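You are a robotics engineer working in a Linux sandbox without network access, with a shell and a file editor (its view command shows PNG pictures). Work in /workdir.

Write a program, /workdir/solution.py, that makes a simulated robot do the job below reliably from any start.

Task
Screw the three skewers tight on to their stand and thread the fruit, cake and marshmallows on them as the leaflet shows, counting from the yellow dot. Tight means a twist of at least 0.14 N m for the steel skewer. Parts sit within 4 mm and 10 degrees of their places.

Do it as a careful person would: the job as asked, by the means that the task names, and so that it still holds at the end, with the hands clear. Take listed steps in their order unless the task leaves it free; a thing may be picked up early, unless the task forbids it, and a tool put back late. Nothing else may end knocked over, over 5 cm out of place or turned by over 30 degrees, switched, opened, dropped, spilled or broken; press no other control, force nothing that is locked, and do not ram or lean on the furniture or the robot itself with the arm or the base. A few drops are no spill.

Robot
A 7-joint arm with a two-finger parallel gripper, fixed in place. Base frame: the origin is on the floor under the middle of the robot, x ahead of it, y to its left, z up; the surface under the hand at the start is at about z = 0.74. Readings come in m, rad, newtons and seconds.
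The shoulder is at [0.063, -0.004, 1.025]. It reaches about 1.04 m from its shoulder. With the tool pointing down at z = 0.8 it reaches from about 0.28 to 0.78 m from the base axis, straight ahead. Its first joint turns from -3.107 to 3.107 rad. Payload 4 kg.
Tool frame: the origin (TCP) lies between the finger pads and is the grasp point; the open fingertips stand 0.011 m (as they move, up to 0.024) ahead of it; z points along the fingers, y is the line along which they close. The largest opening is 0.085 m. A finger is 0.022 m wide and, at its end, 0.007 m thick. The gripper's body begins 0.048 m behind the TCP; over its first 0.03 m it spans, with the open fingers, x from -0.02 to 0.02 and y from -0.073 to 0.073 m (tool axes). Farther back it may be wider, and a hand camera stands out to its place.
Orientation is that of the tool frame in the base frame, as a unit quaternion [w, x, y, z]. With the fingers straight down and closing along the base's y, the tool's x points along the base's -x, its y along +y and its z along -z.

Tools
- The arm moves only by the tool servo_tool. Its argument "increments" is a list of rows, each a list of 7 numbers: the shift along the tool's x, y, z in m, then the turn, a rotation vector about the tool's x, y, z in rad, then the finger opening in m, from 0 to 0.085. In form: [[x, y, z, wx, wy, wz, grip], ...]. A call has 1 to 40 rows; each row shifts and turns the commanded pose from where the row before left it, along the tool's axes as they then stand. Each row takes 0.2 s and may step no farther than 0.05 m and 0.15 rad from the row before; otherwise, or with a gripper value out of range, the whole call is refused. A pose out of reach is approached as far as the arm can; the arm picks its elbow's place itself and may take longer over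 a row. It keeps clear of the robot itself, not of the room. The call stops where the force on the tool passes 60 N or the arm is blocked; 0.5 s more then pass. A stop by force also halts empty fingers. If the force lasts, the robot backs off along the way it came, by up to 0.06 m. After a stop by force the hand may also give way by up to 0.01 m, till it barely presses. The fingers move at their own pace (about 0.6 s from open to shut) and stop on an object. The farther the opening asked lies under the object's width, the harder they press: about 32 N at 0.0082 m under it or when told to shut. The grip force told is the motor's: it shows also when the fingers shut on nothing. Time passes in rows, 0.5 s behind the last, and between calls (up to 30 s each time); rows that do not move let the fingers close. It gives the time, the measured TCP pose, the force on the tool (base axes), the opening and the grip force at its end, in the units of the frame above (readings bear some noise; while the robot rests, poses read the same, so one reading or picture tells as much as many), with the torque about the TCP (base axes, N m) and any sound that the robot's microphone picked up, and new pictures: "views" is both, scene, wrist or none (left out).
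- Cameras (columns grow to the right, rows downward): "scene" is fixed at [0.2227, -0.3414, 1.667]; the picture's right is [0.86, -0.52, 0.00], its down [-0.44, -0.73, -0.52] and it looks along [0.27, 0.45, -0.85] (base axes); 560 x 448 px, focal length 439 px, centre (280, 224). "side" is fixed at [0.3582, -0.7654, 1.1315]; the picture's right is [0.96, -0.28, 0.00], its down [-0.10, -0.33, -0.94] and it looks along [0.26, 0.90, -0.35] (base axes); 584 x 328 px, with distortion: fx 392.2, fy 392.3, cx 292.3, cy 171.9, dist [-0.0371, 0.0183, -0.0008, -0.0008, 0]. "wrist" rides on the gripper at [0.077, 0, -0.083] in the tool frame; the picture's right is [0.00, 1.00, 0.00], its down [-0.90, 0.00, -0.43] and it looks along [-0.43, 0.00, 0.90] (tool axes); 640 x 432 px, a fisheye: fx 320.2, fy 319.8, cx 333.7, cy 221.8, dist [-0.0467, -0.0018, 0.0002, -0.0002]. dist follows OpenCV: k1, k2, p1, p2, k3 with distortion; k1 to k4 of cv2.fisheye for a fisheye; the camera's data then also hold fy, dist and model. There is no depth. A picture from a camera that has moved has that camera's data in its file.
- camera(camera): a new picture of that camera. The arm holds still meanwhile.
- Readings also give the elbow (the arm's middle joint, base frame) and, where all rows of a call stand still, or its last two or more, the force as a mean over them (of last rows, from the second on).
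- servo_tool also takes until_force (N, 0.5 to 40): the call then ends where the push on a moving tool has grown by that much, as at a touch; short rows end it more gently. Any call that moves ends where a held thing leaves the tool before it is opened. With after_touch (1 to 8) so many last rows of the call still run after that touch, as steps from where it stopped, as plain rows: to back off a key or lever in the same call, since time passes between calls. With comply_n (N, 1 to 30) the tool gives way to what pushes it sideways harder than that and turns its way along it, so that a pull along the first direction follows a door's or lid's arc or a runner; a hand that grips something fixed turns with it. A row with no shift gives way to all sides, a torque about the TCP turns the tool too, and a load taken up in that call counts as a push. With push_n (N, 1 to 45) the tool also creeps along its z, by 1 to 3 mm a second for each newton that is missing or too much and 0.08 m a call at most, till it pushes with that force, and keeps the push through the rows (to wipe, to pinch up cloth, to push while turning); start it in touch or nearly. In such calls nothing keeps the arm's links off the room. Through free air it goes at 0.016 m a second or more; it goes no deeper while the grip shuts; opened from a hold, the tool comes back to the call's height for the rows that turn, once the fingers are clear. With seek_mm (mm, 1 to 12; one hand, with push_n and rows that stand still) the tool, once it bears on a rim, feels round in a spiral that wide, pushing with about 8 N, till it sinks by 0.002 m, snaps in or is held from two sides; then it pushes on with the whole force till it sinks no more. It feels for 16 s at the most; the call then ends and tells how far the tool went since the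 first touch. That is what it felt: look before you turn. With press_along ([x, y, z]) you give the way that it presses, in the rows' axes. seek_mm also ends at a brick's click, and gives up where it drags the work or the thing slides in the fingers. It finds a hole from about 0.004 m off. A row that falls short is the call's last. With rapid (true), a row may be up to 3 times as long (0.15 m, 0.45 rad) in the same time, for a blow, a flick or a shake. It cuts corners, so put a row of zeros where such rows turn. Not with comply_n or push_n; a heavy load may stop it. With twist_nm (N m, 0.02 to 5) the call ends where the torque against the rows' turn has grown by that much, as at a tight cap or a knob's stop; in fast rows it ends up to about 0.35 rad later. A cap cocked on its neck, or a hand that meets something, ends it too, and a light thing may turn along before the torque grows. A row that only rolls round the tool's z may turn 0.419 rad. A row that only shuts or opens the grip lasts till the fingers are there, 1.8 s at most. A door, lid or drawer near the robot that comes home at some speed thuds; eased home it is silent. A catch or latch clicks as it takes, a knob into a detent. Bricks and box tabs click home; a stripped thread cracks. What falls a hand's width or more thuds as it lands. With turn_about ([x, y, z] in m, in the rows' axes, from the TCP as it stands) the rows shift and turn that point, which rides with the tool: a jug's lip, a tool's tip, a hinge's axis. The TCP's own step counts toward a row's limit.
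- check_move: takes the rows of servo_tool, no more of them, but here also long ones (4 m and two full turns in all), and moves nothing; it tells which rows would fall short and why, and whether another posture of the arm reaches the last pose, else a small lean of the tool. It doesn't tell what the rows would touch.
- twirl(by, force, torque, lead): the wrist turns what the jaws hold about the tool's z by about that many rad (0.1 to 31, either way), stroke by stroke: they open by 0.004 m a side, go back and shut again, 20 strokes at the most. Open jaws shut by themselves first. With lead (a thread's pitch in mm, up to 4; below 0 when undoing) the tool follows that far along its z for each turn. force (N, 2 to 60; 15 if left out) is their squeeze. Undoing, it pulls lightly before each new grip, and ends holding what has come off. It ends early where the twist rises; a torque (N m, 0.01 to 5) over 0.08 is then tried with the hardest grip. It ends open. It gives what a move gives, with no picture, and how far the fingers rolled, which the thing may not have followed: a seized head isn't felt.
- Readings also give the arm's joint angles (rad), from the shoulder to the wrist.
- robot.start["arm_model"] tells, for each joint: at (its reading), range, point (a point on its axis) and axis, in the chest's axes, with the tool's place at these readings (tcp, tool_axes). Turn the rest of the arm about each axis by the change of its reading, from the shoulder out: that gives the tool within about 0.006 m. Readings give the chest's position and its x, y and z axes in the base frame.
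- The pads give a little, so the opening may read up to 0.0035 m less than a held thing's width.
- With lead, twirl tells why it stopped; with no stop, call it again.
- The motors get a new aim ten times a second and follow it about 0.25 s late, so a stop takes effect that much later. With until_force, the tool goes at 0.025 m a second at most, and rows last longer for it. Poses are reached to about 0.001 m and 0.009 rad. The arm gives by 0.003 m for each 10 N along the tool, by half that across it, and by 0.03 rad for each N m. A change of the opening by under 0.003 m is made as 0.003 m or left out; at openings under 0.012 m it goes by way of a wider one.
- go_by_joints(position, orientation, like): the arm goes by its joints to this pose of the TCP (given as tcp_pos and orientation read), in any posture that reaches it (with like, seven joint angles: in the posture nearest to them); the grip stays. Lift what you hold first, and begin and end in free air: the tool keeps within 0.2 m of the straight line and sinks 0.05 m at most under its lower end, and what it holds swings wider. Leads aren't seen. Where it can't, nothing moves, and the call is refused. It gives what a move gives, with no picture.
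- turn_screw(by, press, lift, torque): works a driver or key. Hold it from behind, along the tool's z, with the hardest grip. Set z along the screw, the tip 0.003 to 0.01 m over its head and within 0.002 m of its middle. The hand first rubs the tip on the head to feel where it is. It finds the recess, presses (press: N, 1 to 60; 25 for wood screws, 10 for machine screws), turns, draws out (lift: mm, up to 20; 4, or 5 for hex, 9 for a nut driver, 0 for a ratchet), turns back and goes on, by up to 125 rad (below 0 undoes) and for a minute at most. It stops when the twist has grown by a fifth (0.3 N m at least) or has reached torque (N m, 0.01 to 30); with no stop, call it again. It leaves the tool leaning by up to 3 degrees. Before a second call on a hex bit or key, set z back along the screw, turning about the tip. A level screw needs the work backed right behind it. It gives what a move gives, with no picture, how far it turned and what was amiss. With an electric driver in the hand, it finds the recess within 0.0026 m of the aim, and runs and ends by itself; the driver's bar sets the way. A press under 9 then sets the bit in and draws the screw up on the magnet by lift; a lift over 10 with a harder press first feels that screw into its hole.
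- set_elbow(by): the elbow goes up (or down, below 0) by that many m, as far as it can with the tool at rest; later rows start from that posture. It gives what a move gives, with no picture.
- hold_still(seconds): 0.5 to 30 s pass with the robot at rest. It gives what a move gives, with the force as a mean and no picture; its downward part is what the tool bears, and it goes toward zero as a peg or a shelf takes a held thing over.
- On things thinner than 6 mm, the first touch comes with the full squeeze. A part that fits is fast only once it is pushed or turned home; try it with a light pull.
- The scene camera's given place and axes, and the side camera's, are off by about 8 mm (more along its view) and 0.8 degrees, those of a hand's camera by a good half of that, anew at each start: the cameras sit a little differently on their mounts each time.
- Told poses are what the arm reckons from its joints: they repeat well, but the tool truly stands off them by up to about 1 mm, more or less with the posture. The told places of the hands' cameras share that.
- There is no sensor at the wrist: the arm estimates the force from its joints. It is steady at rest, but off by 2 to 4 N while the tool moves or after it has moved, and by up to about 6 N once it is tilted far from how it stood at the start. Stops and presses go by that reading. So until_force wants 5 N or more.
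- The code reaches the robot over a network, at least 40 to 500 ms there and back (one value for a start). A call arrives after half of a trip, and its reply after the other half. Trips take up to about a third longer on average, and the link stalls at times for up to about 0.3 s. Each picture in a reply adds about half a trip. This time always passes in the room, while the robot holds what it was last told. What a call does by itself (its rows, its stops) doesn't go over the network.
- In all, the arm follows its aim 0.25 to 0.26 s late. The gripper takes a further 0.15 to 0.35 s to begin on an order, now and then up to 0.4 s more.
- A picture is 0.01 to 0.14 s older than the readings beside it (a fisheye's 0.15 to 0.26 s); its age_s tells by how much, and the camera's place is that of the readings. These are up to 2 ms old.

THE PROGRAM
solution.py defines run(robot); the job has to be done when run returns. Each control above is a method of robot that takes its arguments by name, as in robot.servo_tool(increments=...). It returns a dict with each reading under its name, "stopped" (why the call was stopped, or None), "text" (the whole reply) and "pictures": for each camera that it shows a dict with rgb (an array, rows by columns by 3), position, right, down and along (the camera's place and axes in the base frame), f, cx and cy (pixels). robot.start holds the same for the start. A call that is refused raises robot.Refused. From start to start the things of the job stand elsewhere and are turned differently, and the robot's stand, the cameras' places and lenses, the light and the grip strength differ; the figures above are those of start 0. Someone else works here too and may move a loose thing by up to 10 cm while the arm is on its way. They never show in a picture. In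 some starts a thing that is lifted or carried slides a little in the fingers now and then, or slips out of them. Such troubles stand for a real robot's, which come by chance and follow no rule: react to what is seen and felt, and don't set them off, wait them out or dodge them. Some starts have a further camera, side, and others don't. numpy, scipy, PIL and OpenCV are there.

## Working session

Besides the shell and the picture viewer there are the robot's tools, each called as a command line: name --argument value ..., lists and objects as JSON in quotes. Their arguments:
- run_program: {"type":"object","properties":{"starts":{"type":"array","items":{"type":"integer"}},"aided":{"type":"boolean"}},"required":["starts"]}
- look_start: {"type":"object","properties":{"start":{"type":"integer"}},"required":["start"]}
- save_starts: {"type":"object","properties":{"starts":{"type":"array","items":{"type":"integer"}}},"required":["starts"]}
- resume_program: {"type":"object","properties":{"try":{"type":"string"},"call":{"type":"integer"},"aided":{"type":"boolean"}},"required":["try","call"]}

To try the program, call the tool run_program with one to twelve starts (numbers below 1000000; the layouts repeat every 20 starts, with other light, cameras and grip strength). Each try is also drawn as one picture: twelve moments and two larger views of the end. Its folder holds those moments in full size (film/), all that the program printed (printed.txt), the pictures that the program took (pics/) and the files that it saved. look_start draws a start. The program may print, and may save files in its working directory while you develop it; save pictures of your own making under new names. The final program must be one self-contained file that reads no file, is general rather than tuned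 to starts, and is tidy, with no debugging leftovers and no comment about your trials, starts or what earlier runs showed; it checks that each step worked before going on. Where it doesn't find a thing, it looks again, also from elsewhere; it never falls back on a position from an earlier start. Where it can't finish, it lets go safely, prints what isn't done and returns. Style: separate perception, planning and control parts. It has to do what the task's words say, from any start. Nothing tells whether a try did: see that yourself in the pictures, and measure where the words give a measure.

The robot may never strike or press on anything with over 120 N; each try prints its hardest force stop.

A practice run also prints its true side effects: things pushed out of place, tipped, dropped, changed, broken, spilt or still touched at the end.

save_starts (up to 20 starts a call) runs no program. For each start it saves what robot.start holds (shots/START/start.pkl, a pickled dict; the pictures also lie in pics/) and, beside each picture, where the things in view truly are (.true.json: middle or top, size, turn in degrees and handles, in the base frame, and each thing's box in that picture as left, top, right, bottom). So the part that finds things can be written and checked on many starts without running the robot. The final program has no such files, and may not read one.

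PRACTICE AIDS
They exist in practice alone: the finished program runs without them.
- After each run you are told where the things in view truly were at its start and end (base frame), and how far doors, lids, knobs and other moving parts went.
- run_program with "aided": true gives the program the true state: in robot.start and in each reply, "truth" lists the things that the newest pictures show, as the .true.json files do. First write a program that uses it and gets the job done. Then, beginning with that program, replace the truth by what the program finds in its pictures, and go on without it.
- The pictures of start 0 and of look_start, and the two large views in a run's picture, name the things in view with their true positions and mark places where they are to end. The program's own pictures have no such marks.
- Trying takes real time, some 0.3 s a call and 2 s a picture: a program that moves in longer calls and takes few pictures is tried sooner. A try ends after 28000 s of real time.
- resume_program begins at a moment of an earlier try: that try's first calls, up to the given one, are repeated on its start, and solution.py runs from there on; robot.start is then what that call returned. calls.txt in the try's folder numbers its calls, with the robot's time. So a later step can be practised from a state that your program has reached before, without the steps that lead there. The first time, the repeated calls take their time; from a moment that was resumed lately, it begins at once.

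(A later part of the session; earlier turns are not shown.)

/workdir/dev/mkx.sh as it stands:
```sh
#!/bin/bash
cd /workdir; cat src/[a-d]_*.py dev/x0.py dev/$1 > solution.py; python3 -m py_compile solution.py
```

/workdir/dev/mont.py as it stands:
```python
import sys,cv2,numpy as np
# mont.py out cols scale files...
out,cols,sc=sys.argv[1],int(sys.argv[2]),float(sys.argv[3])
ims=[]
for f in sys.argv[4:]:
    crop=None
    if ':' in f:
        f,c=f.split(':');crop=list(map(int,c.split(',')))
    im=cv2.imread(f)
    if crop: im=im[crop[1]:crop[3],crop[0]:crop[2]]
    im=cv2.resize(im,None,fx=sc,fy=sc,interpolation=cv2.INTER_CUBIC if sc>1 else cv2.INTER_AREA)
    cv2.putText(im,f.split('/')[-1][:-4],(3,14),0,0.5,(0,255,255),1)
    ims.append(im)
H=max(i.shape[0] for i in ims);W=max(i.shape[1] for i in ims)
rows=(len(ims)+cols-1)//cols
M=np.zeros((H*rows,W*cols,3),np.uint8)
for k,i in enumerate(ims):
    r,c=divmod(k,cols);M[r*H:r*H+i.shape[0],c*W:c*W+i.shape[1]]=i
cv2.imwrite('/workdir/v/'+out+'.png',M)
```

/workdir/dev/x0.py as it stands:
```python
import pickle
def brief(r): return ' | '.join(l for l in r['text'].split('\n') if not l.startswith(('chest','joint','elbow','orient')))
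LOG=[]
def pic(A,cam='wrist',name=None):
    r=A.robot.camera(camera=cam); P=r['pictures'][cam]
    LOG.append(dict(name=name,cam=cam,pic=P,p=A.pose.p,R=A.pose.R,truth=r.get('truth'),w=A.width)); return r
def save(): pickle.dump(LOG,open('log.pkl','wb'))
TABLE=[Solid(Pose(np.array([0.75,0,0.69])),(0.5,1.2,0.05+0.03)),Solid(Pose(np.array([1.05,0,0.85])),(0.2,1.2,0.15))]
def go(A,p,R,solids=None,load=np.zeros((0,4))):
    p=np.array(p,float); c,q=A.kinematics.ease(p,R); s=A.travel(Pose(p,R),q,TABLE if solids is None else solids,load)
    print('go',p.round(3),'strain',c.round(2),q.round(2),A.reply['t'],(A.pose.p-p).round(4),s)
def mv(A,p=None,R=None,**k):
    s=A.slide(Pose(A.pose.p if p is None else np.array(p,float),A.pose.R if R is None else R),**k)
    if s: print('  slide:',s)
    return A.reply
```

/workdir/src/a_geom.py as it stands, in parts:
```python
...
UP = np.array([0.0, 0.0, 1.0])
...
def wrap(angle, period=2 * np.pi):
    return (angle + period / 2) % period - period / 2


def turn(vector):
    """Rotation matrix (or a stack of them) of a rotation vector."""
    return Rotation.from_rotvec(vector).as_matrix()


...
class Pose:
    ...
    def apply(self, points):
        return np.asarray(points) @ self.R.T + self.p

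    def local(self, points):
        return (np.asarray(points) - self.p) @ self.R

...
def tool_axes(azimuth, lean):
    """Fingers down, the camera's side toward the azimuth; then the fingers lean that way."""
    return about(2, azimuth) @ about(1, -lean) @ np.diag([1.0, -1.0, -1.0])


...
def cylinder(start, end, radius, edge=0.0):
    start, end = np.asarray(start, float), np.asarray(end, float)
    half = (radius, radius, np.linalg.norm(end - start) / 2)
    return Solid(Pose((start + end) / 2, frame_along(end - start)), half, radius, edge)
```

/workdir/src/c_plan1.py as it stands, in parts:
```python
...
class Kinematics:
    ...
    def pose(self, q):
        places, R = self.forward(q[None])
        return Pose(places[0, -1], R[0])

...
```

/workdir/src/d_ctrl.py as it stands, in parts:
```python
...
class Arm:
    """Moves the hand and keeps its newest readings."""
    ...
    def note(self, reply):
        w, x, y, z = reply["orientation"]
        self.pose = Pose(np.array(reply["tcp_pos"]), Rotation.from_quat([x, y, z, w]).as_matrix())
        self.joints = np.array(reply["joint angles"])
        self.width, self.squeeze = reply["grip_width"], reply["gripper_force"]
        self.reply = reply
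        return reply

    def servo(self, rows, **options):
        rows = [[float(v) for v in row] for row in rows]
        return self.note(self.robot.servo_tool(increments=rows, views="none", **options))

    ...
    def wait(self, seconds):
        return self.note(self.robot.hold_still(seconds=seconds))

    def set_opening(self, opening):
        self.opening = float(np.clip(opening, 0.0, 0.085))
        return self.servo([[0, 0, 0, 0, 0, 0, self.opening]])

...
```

View /workdir/start0/pics/000_scene.png

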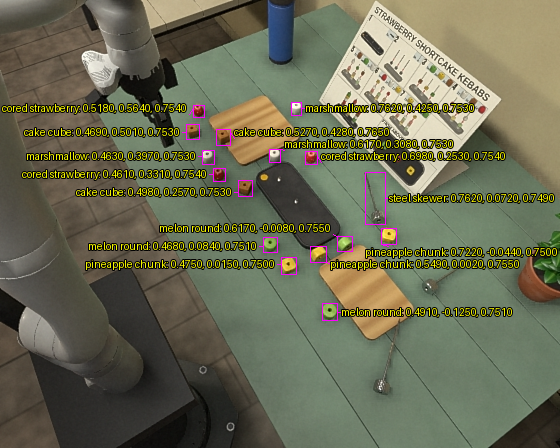

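View /workdir/start0/pics/000_wrist.png

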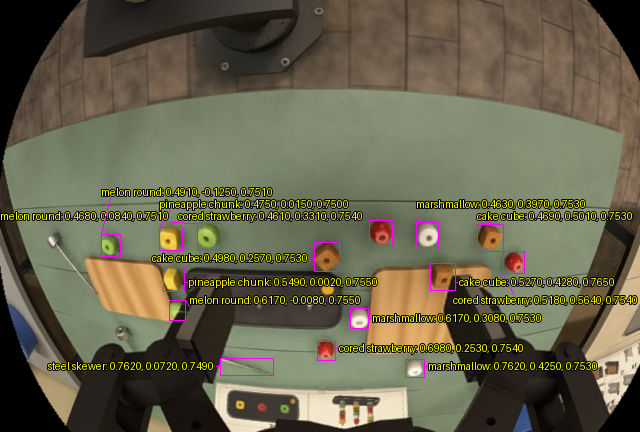

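```bash
cd /workdir; cat runs/010_start0/calls.txt | cut -c1-200; cat runs/010_start0/printed.txt | cut -c1-250; cat shots/0/pics/*scene*.true.json | head -c 1500
```

```text
1 5.4 s go_by_joints
2 7.4 s servo_tool
3 9.3 s servo_tool
4 10.8 s servo_tool
5 12.3 s hold_still
6 14.8 s servo_tool
7 15.2 s camera
8 18.6 s go_by_joints
9 21.7 s go_by_joints
10 27.8 s go_by_joints
11 28.3 s camera
12 28.8 s camera
13 31.0 s servo_tool
14 32.4 s hold_still
15 32.8 s camera
16 33.4 s camera
17 35.1 s servo_tool
18 36.6 s hold_still
19 37.8 s servo_tool
20 40.0 s servo_tool
21 40.5 s camera
22 41.8 s servo_tool
23 43.0 s servo_tool
24 44.4 s hold_still
25 45.5 s servo_tool
26 48.4 s servo_tool
27 48.9 s camera
28 50.3 s servo_tool
29 51.3 s servo_tool
30 52.8 s hold_still
31 53.9 s servo_tool
32 56.0 s servo_tool
33 56.4 s camera
34 57.6 s servo_tool
35 58.9 s servo_tool
36 60.3 s hold_still
37 61.4 s servo_tool
38 64.0 s servo_tool
39 64.4 s camera
40 65.8 s servo_tool
41 67.0 s servo_tool
42 68.5 s hold_still
43 69.5 s servo_tool
44 71.8 s servo_tool
45 72.2 s camera
46 73.4 s servo_tool
47 74.5 s servo_tool
48 75.9 s hold_still
49 77.0 s servo_tool
50 79.3 s servo_tool
51 79.8 s camera
52 81.0 s servo_tool
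53 82.2 s servo_tool
54 83.8 s hold_still
55 84.9 s servo_tool
56 87.0 s servo_tool
57 87.4 s camera
58 88.7 s servo_tool
59 89.8 s servo_tool
60 91.2 s hold_still
61 92.2 s servo_tool
62 94.4 s servo_tool
63 94.8 s camera
64 96.1 s servo_tool
65 97.2 s servo_tool
66 98.6 s hold_still
67 99.7 s servo_tool
68 101.8 s servo_tool
69 102.2 s camera
70 103.4 s servo_tool
71 104.6 s servo_tool
72 106.0 s hold_still
73 107.1 s servo_tool
74 109.4 s servo_tool
75 109.9 s camera
76 110.5 s camera
77 111.2 s camera
go [0.744 0.044 0.85 ] strain 1.25 [0.27 1.25 0.   0.42 0.46 1.61 0.8 ] 5.4 [-0.0001 -0.0002  0.0006] None
t: 9.3 | tcp_pos: [0.7433, 0.0437, 0.7695] | force: [-0.3, -1.1, 0.2] | wrist_torque: [0.17, -0.06, 0.16] | grip_width: 0.0185 | gripper_force: 0.1
t: 12.3 | tcp_pos: [0.7434, 0.0438, 0.7702] | force: [-0.6, -0.7, 0.7] | mean force: [-0.51, -0.73, 0.74] | wrist_torque: [0.16, -0.06, 0.13] | grip_width: 0.0048 | gripper_force: 29.6
t: 14.8 | tcp_pos: [0.7139, 0.0445, 0.9196] | force: [-1.1, -0.1, -1.9] | wrist_torque: [0.0, -0.04, 0.0] | grip_width: 0.0048 | gripper_force: 29.5
go [0.569 0.159 0.912] strain 0.41 [ 0.88  0.82  0.    1.95 -1.61 -1.21  0.39] 27.8 [ 0.0003 -0.0001  0.0005] None
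  slide: stopped in row 6: the force on the tool changed by as much as was asked; the commanded pose now lies on the row's line, as far along as the tool got
0.0 0.0 [-0.0005 -0.0003  0.0009] [-0.5, -0.5, 2.1]
  slide: stopped in row 10: the force on the tool changed by as much as was asked; the commanded pose now lies on the row's line, as far along as the tool got
0.002 0 [ 0.001   0.0016 -0.0061] [-2.1, -0.2, 1.4]
  slide: stopped in row 6: the force on the tool changed by as much as was asked; the commanded pose now lies on the row's line, as far along as the tool got
-0.002 0 [-0.0015 -0.      0.0011] [0.3, -0.9, 1.0]
  slide: stopped in row 9: the force on the tool changed by as much as was asked; the commanded pose now lies on the row's line, as far along as the tool got
0 0.002 [ 0.0008  0.0016 -0.0059] [1.7, -2.1, 1.9]
  slide: stopped in row 7: the force on the tool changed by as much as was asked; the commanded pose now lies on the row's line, as far along as the tool got
0 -0.002 [-0.0002 -0.002   0.0013] [0.2, -0.8, 2.3]
  slide: stopped in row 6: the force on the tool changed by as much as was asked; the commanded pose now lies on the row's line, as far along as the tool got
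0.004 0 [ 0.0041 -0.0001  0.0016] [-0.6, -0.6, 1.0]
  slide: stopped in row 6: the force on the tool changed by as much as was asked; the commanded pose now lies on the row's line, as far along as the tool got
-0.004 0 [-0.0037 -0.      0.0014] [-0.2, -0.2, 1.4]
  slide: stopped in row 7: the force on the tool changed by as much as was asked; the commanded pose now lies on the row's line, as far along as the tool got
0 0.004 [-0.0008  0.0036  0.0002] [0.8, -2.8, -0.3]
  slide: stopped in row 6: the force on the tool changed by as much as was asked; the commanded pose now lies on the row's line, as far along as the tool got
0 -0.004 [-0.0001 -0.004   0.0012] [0.3, -0.4, 0.8]
  slide: stopped in row 7: the force on the tool changed by as much as was asked; the commanded pose now lies on the row's line, as far along as the tool got
0 0 [-0.0002  0.0009 -0.0006] [0.3, -1.0, -1.9]
{"time_s": 0.0, "things": [{"name": "cake cube", "centre": [0.469, 0.501, 0.753], "size": [0.028, 0.028, 0.026], "yaw": -101.0, "tilt": 0, "foot_top_z": [0.74, 0.766], "box": [186, 124, 199, 139]}, {"name": "cored strawberry", "centre": [0.461, 0.331, 0.754], "size": [0.031, 0.031, 0.028], "yaw": 178.0, "tilt": 0, "foot_top_z": [0.74, 0.768], "box": [213, 168, 225, 181]}, {"name": "marshmallow", "centre": [0.762, 0.425, 0.753], "size": [0.029, 0.029, 0.026], "yaw": -11.0, "tilt": 0, "foot_top_z": [0.74, 0.766], "box": [291, 102, 301, 115]}, {"name": "pineapple chunk", "centre": [0.722, -0.044, 0.75], "size": [0.031, 0.031, 0.02], "yaw": -49.0, "tilt": 0, "foot_top_z": [0.74, 0.76], "box": [381, 228, 396, 244]}, {"name": "melon round", "centre": [0.617, -0.008, 0.755], "size": [0.032, 0.032, 0.022], "yaw": 3.0, "tilt": 90, "foot_top_z": [0.734, 0.776], "box": [337, 236, 352, 251]}, {"name": "pineapple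 chunk", "centre": [0.475, 0.015, 0.75], "size": [0.031, 0.031, 0.02], "yaw": 82.0, "tilt": 0, "foot_top_z": [0.74, 0.76], "box": [281, 257, 296, 274]}, {"name": "cake cube", "centre": [0.498, 0.257, 0.753], "size": [0.028, 0.028, 0.026], "yaw": 128.0, "tilt": 0, "foot_top_z": [0.74, 0.766], "box": [238, 180, 252, 196]}, {"name": "melon round", "centre": [0.468, 0.084, 0.751], "size": [0.032, 0.032, 0.022], "yaw": -33.0, "tilt": 0, "foot_top_z": [0.74, 0.762], "box": [263, 237, 277, 252]}, {"name": "marshmallow", "centre": [0.617, 0.308, 0.753], "size": [0.029, 0.029, 0.026], "yaw
```

```bash
cd /workdir; cat > dev/e6.py <<'EOF'
def run(robot):
    A=Arm(robot); A.opening=0
    rod=A.pose.apply([0,0,0.02]); print('rod',rod)
    A.set_opening(0.03); pic(A); pic(A,'side')
    mv(A,A.pose.p-0.06*A.pose.axis); pic(A); pic(A,'side')
    R=tool_axes(0.25,0)
    sol=TABLE+[cylinder([*rod[:2],0.75],[*rod[:2],0.925],0.003)]
    go(A,[*rod[:2],0.96],R,sol); pic(A); pic(A,'side')
    mv(A,[*rod[:2],0.895],R); pic(A); pic(A,'side')
    for k in range(2):
        r=A.note(robot.twirl(by=31,force=20,torque=0.17,lead=1.0)); print(brief(r)); print([k for k in r]); pic(A); pic(A,'side')
    save()
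EOF
dev/mkx.sh e6.py
```

```text
(no output)
```

resume_program --try "010_start0" --call 26 --aided true

```text
start 0: the program ran to its end; ended at 195 s after 21 calls; force stops 0; side effects: none; picture: runs/011_start0/film.png
truly, at the start (base frame, m): cake cube middle [0.469, 0.501, 0.753], turned -101.0 degrees; cored strawberry middle [0.461, 0.331, 0.754], turned 178.0 degrees; marshmallow middle [0.762, 0.425, 0.753], turned -11.0 degrees; pineapple chunk middle [0.722, -0.044, 0.75], turned -49.0 degrees; melon round middle [0.617, -0.008, 0.755], turned 3.0 degrees; pineapple chunk middle [0.475, 0.015, 0.75], turned 82.0 degrees; cake cube middle [0.498, 0.257, 0.753], turned 128.0 degrees; melon round middle [0.468, 0.084, 0.751], turned -33.0 degrees; marshmallow middle [0.617, 0.308, 0.753], turned 176.0 degrees; cored strawberry middle [0.518, 0.564, 0.754], turned 80.0 degrees; melon round middle [0.491, -0.125, 0.751], turned 60.0 degrees; marshmallow middle [0.463, 0.397, 0.753], turned 141.0 degrees; cake cube middle [0.527, 0.428, 0.765], turned -4.0 degrees; cored strawberry middle [0.698, 0.253, 0.754], turned -166.0 degrees; pineapple chunk middle [0.549, 0.002, 0.755], turned 180.0 degrees; steel skewer middle [0.762, 0.072, 0.749], turned -8.0 degrees
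truly, at the end (base frame, m): cake cube middle [0.469, 0.501, 0.753], turned -101.0 degrees; cored strawberry middle [0.461, 0.331, 0.754], turned 178.0 degrees; marshmallow middle [0.762, 0.425, 0.753], turned -11.0 degrees; pineapple chunk middle [0.722, -0.044, 0.75], turned -49.0 degrees; melon round middle [0.617, -0.008, 0.755], turned 3.0 degrees; pineapple chunk middle [0.475, 0.015, 0.75], turned 82.0 degrees; cake cube middle [0.498, 0.257, 0.753], turned 128.0 degrees; melon round middle [0.468, 0.084, 0.751], turned -33.0 degrees; marshmallow middle [0.617, 0.308, 0.753], turned 176.0 degrees; cored strawberry middle [0.518, 0.564, 0.754], turned 80.0 degrees; melon round middle [0.491, -0.125, 0.751], turned 60.0 degrees; marshmallow middle [0.463, 0.397, 0.753], turned 141.0 degrees; cake cube middle [0.527, 0.428, 0.765], turned -4.0 degrees; cored strawberry middle [0.698, 0.253, 0.754], turned -166.0 degrees; pineapple chunk middle [0.549, 0.002, 0.755], turned 180.0 degrees; steel skewer middle [0.586, 0.15, 0.837], turned -160.0 degrees
rod [0.58619013 0.14967811 0.79892748]
go [0.586 0.15  0.96 ] strain 0.0 [ 0.28  0.63  0.    1.25  0.    1.26 -0.03] 66.0 [ 0.      0.0001 -0.0001] None
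t: 132.6 | tcp_pos: [0.5857, 0.1502, 0.8929] | force: [0.7, -0.1, 0.9] | mean force: [0.74, -0.06, 0.36] | wrist_torque: [0.03, 0.29, -0.06] | grip_width: 0.0127 | gripper_force: 0.0 | fingers rolled: 15.882 | strokes: 6
['stopped', 'text', 't', 'tcp_pos', 'orientation', 'force', 'mean force', 'wrist_torque', 'grip_width', 'gripper_force', 'joint angles', 'elbow', 'chest position', 'chest axes', 'fingers rolled', 'strokes', 'truth', 'pictures']
t: 193.7 | tcp_pos: [0.5865, 0.1508, 0.8929] | force: [1.6, 0.6, 0.1] | mean force: [1.87, -0.05, 0.05] | wrist_torque: [-0.04, 0.42, -0.13] | grip_width: 0.0127 | gripper_force: 0.1 | fingers rolled: 12.566 | strokes: 5
['stopped', 'text', 't', 'tcp_pos', 'orientation', 'force', 'mean force', 'wrist_torque', 'grip_width', 'gripper_force', 'joint angles', 'elbow', 'chest position', 'chest axes', 'fingers rolled', 'strokes', 'truth', 'pictures']
```

```bash
cd /workdir; ls runs/011_start0 runs/011_start0/pics; cat runs/011_start0/calls.txt | tail -22; python3 dev/mont.py a 4 0.7 runs/011_start0/pics/*.png
```

```text
runs/011_start0:
calls.txt
film
film.png
log.pkl
pics
printed.txt
solution.py

runs/011_start0/pics:
036_wrist.json
036_wrist.png
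037_side.json
037_side.png
040_wrist.json
040_wrist.png
041_side.json
041_side.png
048_wrist.json
048_wrist.png
049_side.json
049_side.png
051_wrist.json
051_wrist.png
052_side.json
052_side.png
055_wrist.json
055_wrist.png
056_side.json
056_side.png
059_wrist.json
059_wrist.png
060_side.json
060_side.png
26 48.4 s servo_tool
27 50.0 s servo_tool
28 50.4 s camera
29 51.0 s camera
30 52.8 s servo_tool
31 53.2 s camera
32 53.7 s camera
33 55.3 s go_by_joints
34 60.0 s go_by_joints
35 64.7 s go_by_joints
36 66.0 s go_by_joints
37 66.4 s camera
38 66.9 s camera
39 68.8 s servo_tool
40 69.2 s camera
41 69.8 s camera
42 132.6 s twirl
43 133.0 s camera
44 133.6 s camera
45 193.7 s twirl
46 194.0 s camera
47 194.7 s camera
```

View /workdir/v/a.png

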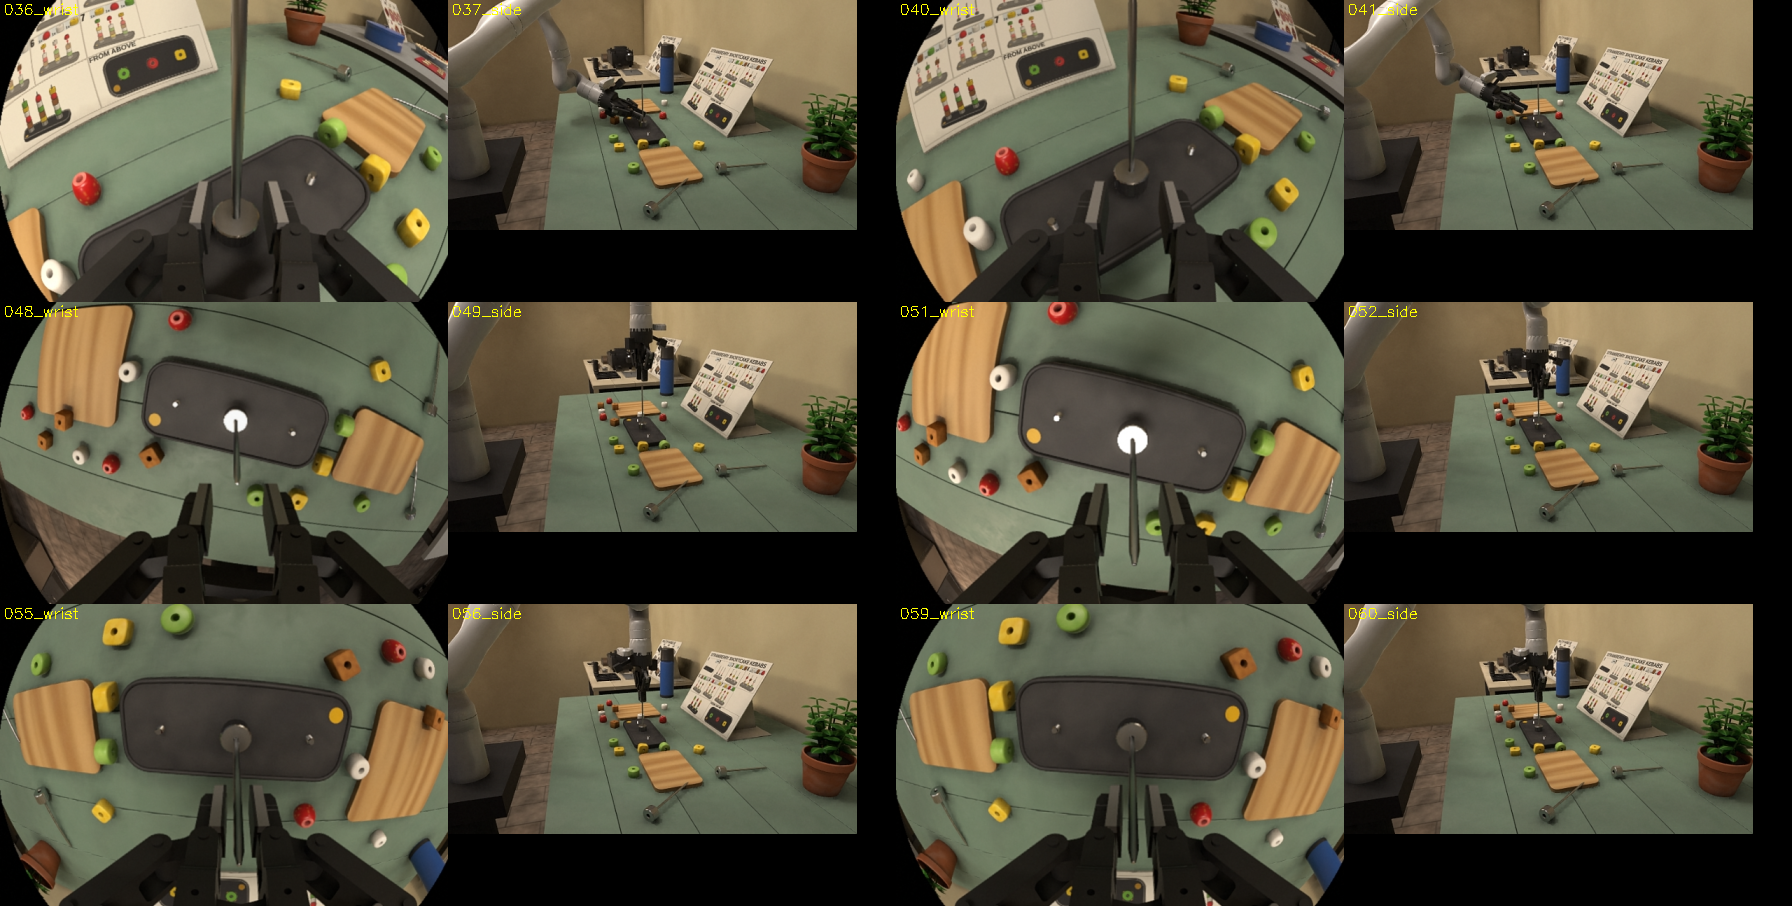

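```bash
cd /workdir; python3 -c "
import pickle
L=pickle.load(open('runs/011_start0/log.pkl','rb'))
for l in L:
    print(l['cam'],l['p'].round(4),[t for t in l['truth'] if 'skewer' in t['name']] if isinstance(l['truth'],list) else l['truth'].keys())
"; cat runs/011_start0/printed.txt | cut -c1-400
```

```text
wrist [0.5708 0.1587 0.8058] [{'name': 'steel skewer', 'centre': [0.586, 0.15, 0.841], 'size': [0.03, 0.03, 0.162], 'yaw': 179.0, 'tilt': 0, 'foot_top_z': [0.76, 0.922]}]
side [0.5708 0.1587 0.8058] [{'name': 'steel skewer', 'centre': [0.586, 0.15, 0.841], 'size': [0.03, 0.03, 0.162], 'yaw': 179.0, 'tilt': 0, 'foot_top_z': [0.76, 0.922]}]
wrist [0.5247 0.1905 0.8257] [{'name': 'steel skewer', 'centre': [0.586, 0.15, 0.841], 'size': [0.03, 0.03, 0.162], 'yaw': 179.0, 'tilt': 0, 'foot_top_z': [0.76, 0.922]}]
side [0.5247 0.1905 0.8257] [{'name': 'steel skewer', 'centre': [0.586, 0.15, 0.841], 'size': [0.03, 0.03, 0.162], 'yaw': 179.0, 'tilt': 0, 'foot_top_z': [0.76, 0.922]}]
wrist [0.5862 0.1498 0.9599] [{'name': 'steel skewer', 'centre': [0.586, 0.15, 0.841], 'size': [0.03, 0.03, 0.162], 'yaw': 179.0, 'tilt': 0, 'foot_top_z': [0.76, 0.922]}]
side [0.5862 0.1498 0.9599] [{'name': 'steel skewer', 'centre': [0.586, 0.15, 0.841], 'size': [0.03, 0.03, 0.162], 'yaw': 179.0, 'tilt': 0, 'foot_top_z': [0.76, 0.922]}]
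wrist [0.5861 0.1497 0.8946] [{'name': 'steel skewer', 'centre': [0.586, 0.15, 0.841], 'size': [0.03, 0.03, 0.162], 'yaw': 179.0, 'tilt': 0, 'foot_top_z': [0.76, 0.922]}]
side [0.5861 0.1497 0.8946] [{'name': 'steel skewer', 'centre': [0.586, 0.15, 0.841], 'size': [0.03, 0.03, 0.162], 'yaw': 179.0, 'tilt': 0, 'foot_top_z': [0.76, 0.922]}]
wrist [0.5857 0.1502 0.8929] [{'name': 'steel skewer', 'centre': [0.586, 0.15, 0.838], 'size': [0.03, 0.03, 0.162], 'yaw': 8.0, 'tilt': 0, 'foot_top_z': [0.757, 0.919]}]
side [0.5857 0.1502 0.8929] [{'name': 'steel skewer', 'centre': [0.586, 0.15, 0.838], 'size': [0.03, 0.03, 0.162], 'yaw': 8.0, 'tilt': 0, 'foot_top_z': [0.757, 0.919]}]
wrist [0.5865 0.1508 0.8929] [{'name': 'steel skewer', 'centre': [0.586, 0.15, 0.837], 'size': [0.03, 0.03, 0.162], 'yaw': -160.0, 'tilt': 0, 'foot_top_z': [0.756, 0.918]}]
side [0.5865 0.1508 0.8929] [{'name': 'steel skewer', 'centre': [0.586, 0.15, 0.837], 'size': [0.03, 0.03, 0.162], 'yaw': -160.0, 'tilt': 0, 'foot_top_z': [0.756, 0.918]}]
rod [0.58619013 0.14967811 0.79892748]
go [0.586 0.15  0.96 ] strain 0.0 [ 0.28  0.63  0.    1.25  0.    1.26 -0.03] 66.0 [ 0.      0.0001 -0.0001] None
t: 132.6 | tcp_pos: [0.5857, 0.1502, 0.8929] | force: [0.7, -0.1, 0.9] | mean force: [0.74, -0.06, 0.36] | wrist_torque: [0.03, 0.29, -0.06] | grip_width: 0.0127 | gripper_force: 0.0 | fingers rolled: 15.882 | strokes: 6
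['stopped', 'text', 't', 'tcp_pos', 'orientation', 'force', 'mean force', 'wrist_torque', 'grip_width', 'gripper_force', 'joint angles', 'elbow', 'chest position', 'chest axes', 'fingers rolled', 'strokes', 'truth', 'pictures']
t: 193.7 | tcp_pos: [0.5865, 0.1508, 0.8929] | force: [1.6, 0.6, 0.1] | mean force: [1.87, -0.05, 0.05] | wrist_torque: [-0.04, 0.42, -0.13] | grip_width: 0.0127 | gripper_force: 0.1 | fingers rolled: 12.566 | strokes: 5
['stopped', 'text', 't', 'tcp_pos', 'orientation', 'force', 'mean force', 'wrist_torque', 'grip_width', 'gripper_force', 'joint angles', 'elbow', 'chest position', 'chest axes', 'fingers rolled', 'strokes', 'truth', 'pictures']
```

```bash
cd /workdir; cat > dev/e7.py <<'EOF'
def tell(A,tag):
    r=A.wait(0.6); t=[t for t in A.robot.camera(camera='side')['truth'] if 'skewer' in t['name']]
    x=A.pose.R[:,0] if abs(A.pose.R[2,2])>0.99 else A.pose.R[:,2]
    print(tag,'az %.1f'%np.degrees(np.arctan2(x[1],x[0])),r['wrist_torque'],r['mean force'],r['grip_width'],r['gripper_force'],[(a['centre'],a['yaw']) for a in t],[l for l in r['text'].split('\n') if 'sound' in l or 'hear' in l])
def run(robot):
    A=Arm(robot); A.opening=0.0127
    print(A.joints)
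    A.servo([[0,0,0,0,0,-0.4,A.opening]]*7); print(A.joints)
    tell(A,'open')
    for k in range(3):
        A.servo([[0,0,0,0,0,0.1,A.opening]]); tell(A,'free')
    A.set_opening(0); tell(A,'shut')
    for k in range(10):
        A.servo([[0,0,0,0,0,0.08,A.opening]]); tell(A,'turn')
    A.set_opening(0.02); tell(A,'open')
    rod=np.array([0.586,0.150])
    mv(A,A.pose.p+[0,0,0.07])
    sol=TABLE+[cylinder([*rod[:2],0.75],[*rod[:2],0.925],0.003)]
    R=tool_axes(0.5,np.radians(50)); p=np.array([*rod,0.770])-0.008*R[:,2]
    A.set_opening(0.05)
    go(A,p-0.08*R[:,2],R,sol); mv(A,p,R); pic(A); pic(A,'side'); tell(A,'at')
    A.set_opening(0); tell(A,'shut')
    for k in range(14):
        T=turn([0,0,-0.05]); c=np.array([*rod,0.77])
        mv(A,c+T@(A.pose.p-c),T@A.pose.R); tell(A,'knob')
    pic(A);pic(A,'side')
    A.set_opening(0.05); tell(A,'open')
    save()
EOF
dev/mkx.sh e7.py
```

```text
(no output)
```

resume_program --try "011_start0" --call 45 --aided true

```text
start 0: the program ran to its end; ended at 326 s after 109 calls; force stops 0; side effects: none; picture: runs/012_start0/film.png
truly, at the start (base frame, m): cake cube middle [0.469, 0.501, 0.753], turned -101.0 degrees; cored strawberry middle [0.461, 0.331, 0.754], turned 178.0 degrees; marshmallow middle [0.762, 0.425, 0.753], turned -11.0 degrees; pineapple chunk middle [0.722, -0.044, 0.75], turned -49.0 degrees; melon round middle [0.617, -0.008, 0.755], turned 3.0 degrees; pineapple chunk middle [0.475, 0.015, 0.75], turned 82.0 degrees; cake cube middle [0.498, 0.257, 0.753], turned 128.0 degrees; melon round middle [0.468, 0.084, 0.751], turned -33.0 degrees; marshmallow middle [0.617, 0.308, 0.753], turned 176.0 degrees; cored strawberry middle [0.518, 0.564, 0.754],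 turned 80.0 degrees; melon round middle [0.491, -0.125, 0.751], turned 60.0 degrees; marshmallow middle [0.463, 0.397, 0.753], turned 141.0 degrees; cake cube middle [0.527, 0.428, 0.765], turned -4.0 degrees; cored strawberry middle [0.698, 0.253, 0.754], turned -166.0 degrees; pineapple chunk middle [0.549, 0.002, 0.755], turned 180.0 degrees; steel skewer middle [0.762, 0.072, 0.749], turned -8.0 degrees
truly, at the end (base frame, m): cake cube middle [0.469, 0.501, 0.753], turned -101.0 degrees; cored strawberry middle [0.461, 0.331, 0.754], turned 178.0 degrees; marshmallow middle [0.762, 0.425, 0.753], turned -11.0 degrees; pineapple chunk middle [0.722, -0.044, 0.75], turned -49.0 degrees; melon round middle [0.617, -0.008, 0.755], turned 3.0 degrees; pineapple chunk middle [0.475, 0.015, 0.75], turned 82.0 degrees; cake cube middle [0.498, 0.257, 0.753], turned 128.0 degrees; melon round middle [0.468, 0.084, 0.751], turned -33.0 degrees; marshmallow middle [0.617, 0.308, 0.753], turned 176.0 degrees; cored strawberry middle [0.518, 0.564, 0.754], turned 80.0 degrees; melon round middle [0.491, -0.125, 0.751], turned 60.0 degrees; marshmallow middle [0.463, 0.397, 0.753], turned 141.0 degrees; cake cube middle [0.527, 0.428, 0.765], turned -4.0 degrees; cored strawberry middle [0.698, 0.253, 0.754], turned -166.0 degrees; pineapple chunk middle [0.549, 0.002, 0.755], turned 180.0 degrees; steel skewer middle [0.586, 0.15, 0.837], turned 176.0 degrees
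8 29.6 [([0.586, 0.15, 0.837], -160.0)] []
turn az -60.5 [-0.16, 0.37, 0.03] [-1.59, -2.62, 1.82] 0.0048 29.6 [([0.586, 0.15, 0.837], -160.0)] []
turn az -64.9 [-0.12, 0.48, 0.11] [-1.67, -3.16, 1.14] 0.0048 29.3 [([0.586, 0.15, 0.837], -160.0)] []
turn az -69.5 [-0.15, 0.67, 0.09] [-1.58, -1.57, 0.82] 0.0048 29.7 [([0.586, 0.15, 0.837], -160.0)] []
turn az -73.9 [-0.12, 0.6, 0.16] [-3.68, -2.2, 1.08] 0.0048 29.4 [([0.586, 0.15, 0.837], -160.0)] []
turn az -78.6 [-0.13, 0.37, -0.08] [-3.58, -2.52, 0.87] 0.0048 29.0 [([0.586, 0.15, 0.837], -160.0)] []
open az -78.6 [0.03, 0.11, 0.01] [0.32, 0.14, -0.4] 0.0199 0.0 [([0.586, 0.15, 0.837], -160.0)] []
go [0.527 0.118 0.827] strain 7.75 [ 0.02  0.73  0.    2.48  0.46 -0.93  0.04] 266.9 [-0.      0.0006  0.0001] None
at az 28.5 [-0.24, 0.47, 0.08] [-0.06, -1.72, 8.1] 0.0499 0.3 [([0.586, 0.15, 0.837], -160.0)] []
shut az 28.4 [-0.03, 0.19, -0.12] [-2.92, -0.02, 11.41] 0.0295 31.6 [([0.586, 0.15, 0.837], -161.0)] []
knob az 25.9 [-0.05, 0.08, -0.11] [-2.06, -0.88, 9.52] 0.0295 31.5 [([0.586, 0.15, 0.837], -163.0)] []
knob az 23.2 [-0.27, 0.14, -0.16] [-2.16, -0.77, 11.77] 0.0293 31.5 [([0.586, 0.15, 0.837], -166.0)] []
knob az 20.2 [-0.08, 0.13, 0.18] [-2.76, -1.28, 11.49] 0.0293 32.1 [([0.586, 0.15, 0.837], -169.0)] []
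knob az 17.3 [-0.19, 0.35, -0.27] [-2.93, -1.15, 11.47] 0.0293 32.4 [([0.586, 0.15, 0.837], -172.0)] []
knob az 14.5 [-0.22, 0.1, -0.19] [-2.75, -1.52, 11.13] 0.0293 31.8 [([0.586, 0.15, 0.837], -175.0)] []
knob az 11.7 [-0.01, 0.24, 0.13] [-2.38, -0.87, 11.84] 0.0293 31.7 [([0.586, 0.15, 0.837], -178.0)] []
knob az 9.0 [0.13, 0.29, 0.33] [-1.92, -0.99, 12.24] 0.0295 31.8 [([0.585, 0.15, 0.837], 180.0)] []
knob az 6.1 [-0.09, 0.13, 0.11] [-1.8, -1.59, 11.91] 0.0295 31.6 [([0.586, 0.15, 0.837], 177.0)] []
knob az 3.4 [0.3, 0.31, 0.79] [-2.38, -2.37, 12.07] 0.0295 31.6 [([0.586, 0.15, 0.837], 176.0)] []
knob az 0.3 [-0.04, -0.12, 0.11] [-2.06, -3.14, 11.21] 0.0295 32.2 [([0.586, 0.15, 0.837], 176.0)] []
knob az -2.6 [-0.02, 0.18, 0.4] [-2.14, -2.47, 11.21] 0.0295 31.5 [([0.586, 0.15, 0.837], 176.0)] []
knob az -5.3 [0.13, 0.27, 0.3] [-1.52, -2.31, 11.25] 0.0295 31.9 [([0.586, 0.15, 0.837], 176.0)] []
knob az -8.2 [-0.15, -0.02, 0.31] [-0.16, -2.06, 10.04] 0.0295 31.5 [([0.586, 0.15, 0.837], 176.0)] []
knob az -11.3 [0.04, 0.05, 0.17] [1.36, -1.63, 9.47] 0.0295 32.0 [([0.586, 0.15, 0.837], 176.0)] []
open az -11.4 [0.17, 0.19, -0.13] [-0.27, -0.84, 0.86] 0.0499 0.1 [([0.586, 0.15, 0.837], 176.0)] []
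```

```bash
cd /workdir; cat runs/012_start0/printed.txt | cut -c1-200
```

```text
[ 0.696  0.771  0.771  1.403 -0.553  1.168 -2.937]
[-0.278  1.056 -1.292  1.353  1.019  1.431 -1.241]
open az -15.8 [-0.19, 0.25, 0.16] [1.39, 0.67, 0.86] 0.0127 0.1 [([0.586, 0.15, 0.837], -160.0)] []
free az -21.3 [0.0, 0.41, -0.18] [1.65, 0.16, 0.66] 0.0127 0.1 [([0.586, 0.15, 0.837], -160.0)] []
free az -27.2 [0.02, 0.26, -0.07] [1.26, 0.37, 1.2] 0.0127 0.1 [([0.586, 0.15, 0.837], -160.0)] []
free az -33.0 [-0.12, 0.3, -0.08] [0.63, 0.1, 0.89] 0.0127 0.0 [([0.586, 0.15, 0.837], -160.0)] []
shut az -33.0 [-0.24, 0.37, 0.06] [-1.01, -1.65, 1.33] 0.0048 29.1 [([0.586, 0.15, 0.837], -160.0)] []
turn az -37.5 [-0.04, 0.35, -0.19] [-0.53, -1.7, 1.32] 0.0048 29.3 [([0.586, 0.15, 0.837], -160.0)] []
turn az -42.2 [-0.33, 0.3, 0.11] [-0.59, -1.19, 2.11] 0.0048 29.7 [([0.586, 0.15, 0.837], -160.0)] []
turn az -46.7 [-0.31, 0.55, -0.14] [-0.39, -1.51, 1.47] 0.0048 29.3 [([0.586, 0.15, 0.837], -160.0)] []
turn az -51.3 [-0.18, 0.49, 0.13] [-2.1, -3.31, 1.48] 0.0048 28.9 [([0.586, 0.15, 0.837], -160.0)] []
turn az -55.7 [-0.23, 0.47, 0.15] [-1.58, -2.82, 1.55] 0.0048 29.6 [([0.586, 0.15, 0.837], -160.0)] []
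turn az -60.5 [-0.16, 0.37, 0.03] [-1.59, -2.62, 1.82] 0.0048 29.6 [([0.586, 0.15, 0.837], -160.0)] []
turn az -64.9 [-0.12, 0.48, 0.11] [-1.67, -3.16, 1.14] 0.0048 29.3 [([0.586, 0.15, 0.837], -160.0)] []
turn az -69.5 [-0.15, 0.67, 0.09] [-1.58, -1.57, 0.82] 0.0048 29.7 [([0.586, 0.15, 0.837], -160.0)] []
turn az -73.9 [-0.12, 0.6, 0.16] [-3.68, -2.2, 1.08] 0.0048 29.4 [([0.586, 0.15, 0.837], -160.0)] []
turn az -78.6 [-0.13, 0.37, -0.08] [-3.58, -2.52, 0.87] 0.0048 29.0 [([0.586, 0.15, 0.837], -160.0)] []
open az -78.6 [0.03, 0.11, 0.01] [0.32, 0.14, -0.4] 0.0199 0.0 [([0.586, 0.15, 0.837], -160.0)] []
go [0.527 0.118 0.827] strain 7.75 [ 0.02  0.73  0.    2.48  0.46 -0.93  0.04] 266.9 [-0.      0.0006  0.0001] None
at az 28.5 [-0.24, 0.47, 0.08] [-0.06, -1.72, 8.1] 0.0499 0.3 [([0.586, 0.15, 0.837], -160.0)] []
shut az 28.4 [-0.03, 0.19, -0.12] [-2.92, -0.02, 11.41] 0.0295 31.6 [([0.586, 0.15, 0.837], -161.0)] []
knob az 25.9 [-0.05, 0.08, -0.11] [-2.06, -0.88, 9.52] 0.0295 31.5 [([0.586, 0.15, 0.837], -163.0)] []
knob az 23.2 [-0.27, 0.14, -0.16] [-2.16, -0.77, 11.77] 0.0293 31.5 [([0.586, 0.15, 0.837], -166.0)] []
knob az 20.2 [-0.08, 0.13, 0.18] [-2.76, -1.28, 11.49] 0.0293 32.1 [([0.586, 0.15, 0.837], -169.0)] []
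knob az 17.3 [-0.19, 0.35, -0.27] [-2.93, -1.15, 11.47] 0.0293 32.4 [([0.586, 0.15, 0.837], -172.0)] []
knob az 14.5 [-0.22, 0.1, -0.19] [-2.75, -1.52, 11.13] 0.0293 31.8 [([0.586, 0.15, 0.837], -175.0)] []
knob az 11.7 [-0.01, 0.24, 0.13] [-2.38, -0.87, 11.84] 0.0293 31.7 [([0.586, 0.15, 0.837], -178.0)] []
knob az 9.0 [0.13, 0.29, 0.33] [-1.92, -0.99, 12.24] 0.0295 31.8 [([0.585, 0.15, 0.837], 180.0)] []
knob az 6.1 [-0.09, 0.13, 0.11] [-1.8, -1.59, 11.91] 0.0295 31.6 [([0.586, 0.15, 0.837], 177.0)] []
knob az 3.4 [0.3, 0.31, 0.79] [-2.38, -2.37, 12.07] 0.0295 31.6 [([0.586, 0.15, 0.837], 176.0)] []
knob az 0.3 [-0.04, -0.12, 0.11] [-2.06, -3.14, 11.21] 0.0295 32.2 [([0.586, 0.15, 0.837], 176.0)] []
knob az -2.6 [-0.02, 0.18, 0.4] [-2.14, -2.47, 11.21] 0.0295 31.5 [([0.586, 0.15, 0.837], 176.0)] []
knob az -5.3 [0.13, 0.27, 0.3] [-1.52, -2.31, 11.25] 0.0295 31.9 [([0.586, 0.15, 0.837], 176.0)] []
knob az -8.2 [-0.15, -0.02, 0.31] [-0.16, -2.06, 10.04] 0.0295 31.5 [([0.586, 0.15, 0.837], 176.0)] []
knob az -11.3 [0.04, 0.05, 0.17] [1.36, -1.63, 9.47] 0.0295 32.0 [([0.586, 0.15, 0.837], 176.0)] []
open az -11.4 [0.17, 0.19, -0.13] [-0.27, -0.84, 0.86] 0.0499 0.1 [([0.586, 0.15, 0.837], 176.0)] []
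```

```bash
cd /workdir; cat > dev/e8.py <<'EOF'
def tell(A,tag,n=16):
    T=[]
    for i in range(n): r=A.wait(0.5); T.append(r['wrist_torque'])
    T=np.array(T)
    t=[t for t in A.robot.camera(camera='side')['truth'] if 'skewer' in t['name']]
    x=A.pose.R[:,0] if abs(A.pose.R[2,2])>0.99 else A.pose.R[:,2]
    print(tag,'az %.1f'%np.degrees(np.arctan2(x[1],x[0])),T.mean(0).round(2),T.std(0).round(2),r['mean force'],r['grip_width'],r['gripper_force'],[(a['centre'],a['yaw']) for a in t])
def run(robot):
    A=Arm(robot); A.opening=0.0127
    rod=np.array([0.586,0.150])
    mv(A,A.pose.p+[0,0,0.07])
    sol=TABLE+[cylinder([*rod[:2],0.75],[*rod[:2],0.925],0.003)]
    R=tool_axes(-0.3,np.radians(55)); p=np.array([*rod,0.7595])-R@[-0.011,0,0.0235]
    A.set_opening(0.045)
    go(A,p-0.02*R[:,2]+[0,0,0.03],R,sol); mv(A,p-0.02*R[:,2],R); mv(A,p,R); pic(A); pic(A,'side'); tell(A,'at')
    A.set_opening(0); tell(A,'shut')
    for k in range(9):
        T=turn([0,0,-0.08]); c=np.array([*rod,0.77])
        r=mv(A,c+T@(A.pose.p-c),T@A.pose.R); print(brief(r)[-60:]); tell(A,'knob')
    pic(A);pic(A,'side')
    A.set_opening(0.045); tell(A,'open')
    save()
EOF
dev/mkx.sh e8.py
```

```text
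(no output)
```

resume_program --try "011_start0" --call 45 --aided true

```text
start 0: the program ran to its end; ended at 510 s after 227 calls; force stops 0; side effects: none; picture: runs/013_start0/film.png
truly, at the start (base frame, m): cake cube middle [0.469, 0.501, 0.753], turned -101.0 degrees; cored strawberry middle [0.461, 0.331, 0.754], turned 178.0 degrees; marshmallow middle [0.762, 0.425, 0.753], turned -11.0 degrees; pineapple chunk middle [0.722, -0.044, 0.75], turned -49.0 degrees; melon round middle [0.617, -0.008, 0.755], turned 3.0 degrees; pineapple chunk middle [0.475, 0.015, 0.75], turned 82.0 degrees; cake cube middle [0.498, 0.257, 0.753], turned 128.0 degrees; melon round middle [0.468, 0.084, 0.751], turned -33.0 degrees; marshmallow middle [0.617, 0.308, 0.753], turned 176.0 degrees; cored strawberry middle [0.518, 0.564, 0.754], turned 80.0 degrees; melon round middle [0.491, -0.125, 0.751], turned 60.0 degrees; marshmallow middle [0.463, 0.397, 0.753], turned 141.0 degrees; cake cube middle [0.527, 0.428, 0.765], turned -4.0 degrees; cored strawberry middle [0.698, 0.253, 0.754], turned -166.0 degrees; pineapple chunk middle [0.549, 0.002, 0.755], turned 180.0 degrees; steel skewer middle [0.762, 0.072, 0.749], turned -8.0 degrees
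truly, at the end (base frame, m): cake cube middle [0.469, 0.501, 0.753], turned -101.0 degrees; cored strawberry middle [0.461, 0.331, 0.754], turned 178.0 degrees; marshmallow middle [0.762, 0.425, 0.753], turned -11.0 degrees; pineapple chunk middle [0.722, -0.044, 0.75], turned -49.0 degrees; melon round middle [0.617, -0.008, 0.755], turned 3.0 degrees; pineapple chunk middle [0.475, 0.015, 0.75], turned 82.0 degrees; cake cube middle [0.498, 0.257, 0.753], turned 128.0 degrees; melon round middle [0.468, 0.084, 0.751], turned -33.0 degrees; marshmallow middle [0.617, 0.308, 0.753], turned 176.0 degrees; cored strawberry middle [0.518, 0.564, 0.754], turned 80.0 degrees; melon round middle [0.491, -0.125, 0.751], turned 60.0 degrees; marshmallow middle [0.463, 0.397, 0.753], turned 141.0 degrees; cake cube middle [0.527, 0.428, 0.765], turned -4.0 degrees; cored strawberry middle [0.698, 0.253, 0.754], turned -166.0 degrees; pineapple chunk middle [0.549, 0.002, 0.755], turned 180.0 degrees; steel skewer middle [0.586, 0.15, 0.837], turned 176.0 degrees
go [0.558 0.159 0.823] strain 0.19 [ 0.74  0.82  0.    2.2  -1.12 -0.9   0.14] 212.7 [0.0001 0.0002 0.0001] None
at az -16.9 [ 0.12  0.34 -0.03] [0.01 0.01 0.01] [0.49, -0.2, 1.47] 0.0449 0.1 [([0.586, 0.15, 0.837], -160.0)]
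shut az -17.1 [0.15 0.27 0.04] [0.01 0.01 0.02] [0.56, -0.1, 1.61] 0.0295 32.4 [([0.586, 0.15, 0.837], -160.0)]
0.11, 0.43, 0.13] | grip_width: 0.0295 | gripper_force: 31.6
knob az -21.9 [0.09 0.39 0.08] [0.01 0.01 0.02] [0.42, 1.02, 2.23] 0.0295 31.9 [([0.586, 0.15, 0.837], -164.0)]
[0.05, 0.39, 0.2] | grip_width: 0.0295 | gripper_force: 31.5
knob az -26.5 [0.02 0.37 0.11] [0.01 0.01 0.03] [0.15, 0.83, 1.51] 0.0295 30.6 [([0.586, 0.15, 0.837], -166.0)]
0.14, 0.27, 0.15] | grip_width: 0.0293 | gripper_force: 29.7
knob az -31.0 [0.18 0.26 0.11] [0.01 0.01 0.01] [-2.89, -0.25, 1.82] 0.0293 30.0 [([0.586, 0.15, 0.837], -167.0)]
0.28, 0.24, 0.11] | grip_width: 0.0293 | gripper_force: 30.1
knob az -35.6 [0.25 0.22 0.13] [0.01 0.02 0.03] [-2.28, 0.35, 1.22] 0.0288 30.0 [([0.586, 0.15, 0.837], -171.0)]
0.24, 0.19, 0.12] | grip_width: 0.0288 | gripper_force: 29.4
knob az -40.1 [0.25 0.18 0.05] [0.01 0.01 0.02] [-3.17, -0.58, 1.52] 0.0288 30.5 [([0.586, 0.15, 0.837], -175.0)]
0.03, 0.06, 0.25] | grip_width: 0.0288 | gripper_force: 29.9
knob az -44.7 [0.04 0.09 0.21] [0.01 0.01 0.03] [-3.57, -0.41, 0.9] 0.0288 29.8 [([0.586, 0.15, 0.837], -180.0)]
-0.16, 0.24, 0.2] | grip_width: 0.0288 | gripper_force: 30.4
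knob az -49.5 [-0.17  0.21  0.17] [0.02 0.01 0.09] [-3.38, -0.46, 0.05] 0.0288 30.0 [([0.586, 0.15, 0.837], 176.0)]
-0.18, 0.2, 0.51] | grip_width: 0.0293 | gripper_force: 31.4
knob az -54.1 [-0.14  0.21  0.28] [0.01 0.02 0.11] [-2.22, -2.85, -0.1] 0.0295 31.4 [([0.586, 0.15, 0.837], 176.0)]
0.08, 0.13, 0.22] | grip_width: 0.0295 | gripper_force: 31.5
knob az -58.3 [-0.13  0.12  0.22] [0.01 0.01 0.08] [-0.97, -3.94, -0.28] 0.0295 31.6 [([0.586, 0.15, 0.837], 176.0)]
open az -58.5 [0.04 0.19 0.13] [0.01 0.01 0.01] [-0.62, -1.62, -0.52] 0.0451 0.1 [([0.586, 0.15, 0.837], 176.0)]
```

```bash
cd /workdir; cat runs/013_start0/printed.txt | cut -c1-200 | head -12;  python3 dev/mont.py a 2 1 runs/013_start0/pics/*wrist.png
```

```text
go [0.558 0.159 0.823] strain 0.19 [ 0.74  0.82  0.    2.2  -1.12 -0.9   0.14] 212.7 [0.0001 0.0002 0.0001] None
at az -16.9 [ 0.12  0.34 -0.03] [0.01 0.01 0.01] [0.49, -0.2, 1.47] 0.0449 0.1 [([0.586, 0.15, 0.837], -160.0)]
shut az -17.1 [0.15 0.27 0.04] [0.01 0.01 0.02] [0.56, -0.1, 1.61] 0.0295 32.4 [([0.586, 0.15, 0.837], -160.0)]
0.11, 0.43, 0.13] | grip_width: 0.0295 | gripper_force: 31.6
knob az -21.9 [0.09 0.39 0.08] [0.01 0.01 0.02] [0.42, 1.02, 2.23] 0.0295 31.9 [([0.586, 0.15, 0.837], -164.0)]
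[0.05, 0.39, 0.2] | grip_width: 0.0295 | gripper_force: 31.5
knob az -26.5 [0.02 0.37 0.11] [0.01 0.01 0.03] [0.15, 0.83, 1.51] 0.0295 30.6 [([0.586, 0.15, 0.837], -166.0)]
0.14, 0.27, 0.15] | grip_width: 0.0293 | gripper_force: 29.7
knob az -31.0 [0.18 0.26 0.11] [0.01 0.01 0.01] [-2.89, -0.25, 1.82] 0.0293 30.0 [([0.586, 0.15, 0.837], -167.0)]
0.28, 0.24, 0.11] | grip_width: 0.0293 | gripper_force: 30.1
knob az -35.6 [0.25 0.22 0.13] [0.01 0.02 0.03] [-2.28, 0.35, 1.22] 0.0288 30.0 [([0.586, 0.15, 0.837], -171.0)]
0.24, 0.19, 0.12] | grip_width: 0.0288 | gripper_force: 29.4
```

```bash
cd /workdir; cat > dev/e9.py <<'EOF'
def tell(A,tag,look=True):
    r=A.reply
    t=[t for t in A.robot.camera(camera='side')['truth'] if 'skewer' in t['name']] if look else []
    x=A.pose.R[:,0] if abs(A.pose.R[2,2])>0.99 else A.pose.R[:,2]
    print(tag,'az %.1f'%np.degrees(np.arctan2(x[1],x[0])),r['tcp_pos'],r['wrist_torque'],r['force'],r['grip_width'],r['gripper_force'],[(a['centre'],a['yaw']) for a in t],(r['stopped'] or '')[:70])
def swing(A,c,by,n,**k):
    a=A.pose.R.T@UP
    return A.servo([[0,0,0,*(a*by/n),A.opening]]*n,turn_about=[float(v) for v in A.pose.local(c)],**k)
def run(robot):
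    A=Arm(robot); A.opening=0.0127
    rod=np.array([0.586,0.150]); c=np.array([*rod,0.77])
    A.set_opening(0); A.wait(0.5); tell(A,'rod',0)
    for k in range(5):
        A.servo([[0,0,0.001,0,0,0,0]]*3); tell(A,'push',0)
    A.set_opening(0.0127)
    mv(A,A.pose.p+[0,0,0.07])
    sol=TABLE+[cylinder([*rod[:2],0.75],[*rod[:2],0.925],0.003)]
    R=tool_axes(-0.3,np.radians(55)); p=np.array([*rod,0.7595])-R@[-0.011,0,0.0235]
    A.set_opening(0.045)
    go(A,p-0.02*R[:,2]+[0,0,0.03],R,sol); mv(A,p-0.02*R[:,2],R); mv(A,p,R); tell(A,'at')
    swing(A,c,-0.6,20,twist_nm=0.15); tell(A,'free twist',0)
    for k in range(3):
        swing(A,c,wrap(-0.3-np.arctan2(A.pose.R[1,2],A.pose.R[0,2])),8); tell(A,'back',0)
        A.set_opening(0); tell(A,'shut',0)
        swing(A,c,-0.6,20,twist_nm=[0.2,0.3,0.45][k]); tell(A,'twist')
        A.set_opening(0.045); tell(A,'open',0)
    save()
EOF
dev/mkx.sh e9.py
```

```text
(no output)
```

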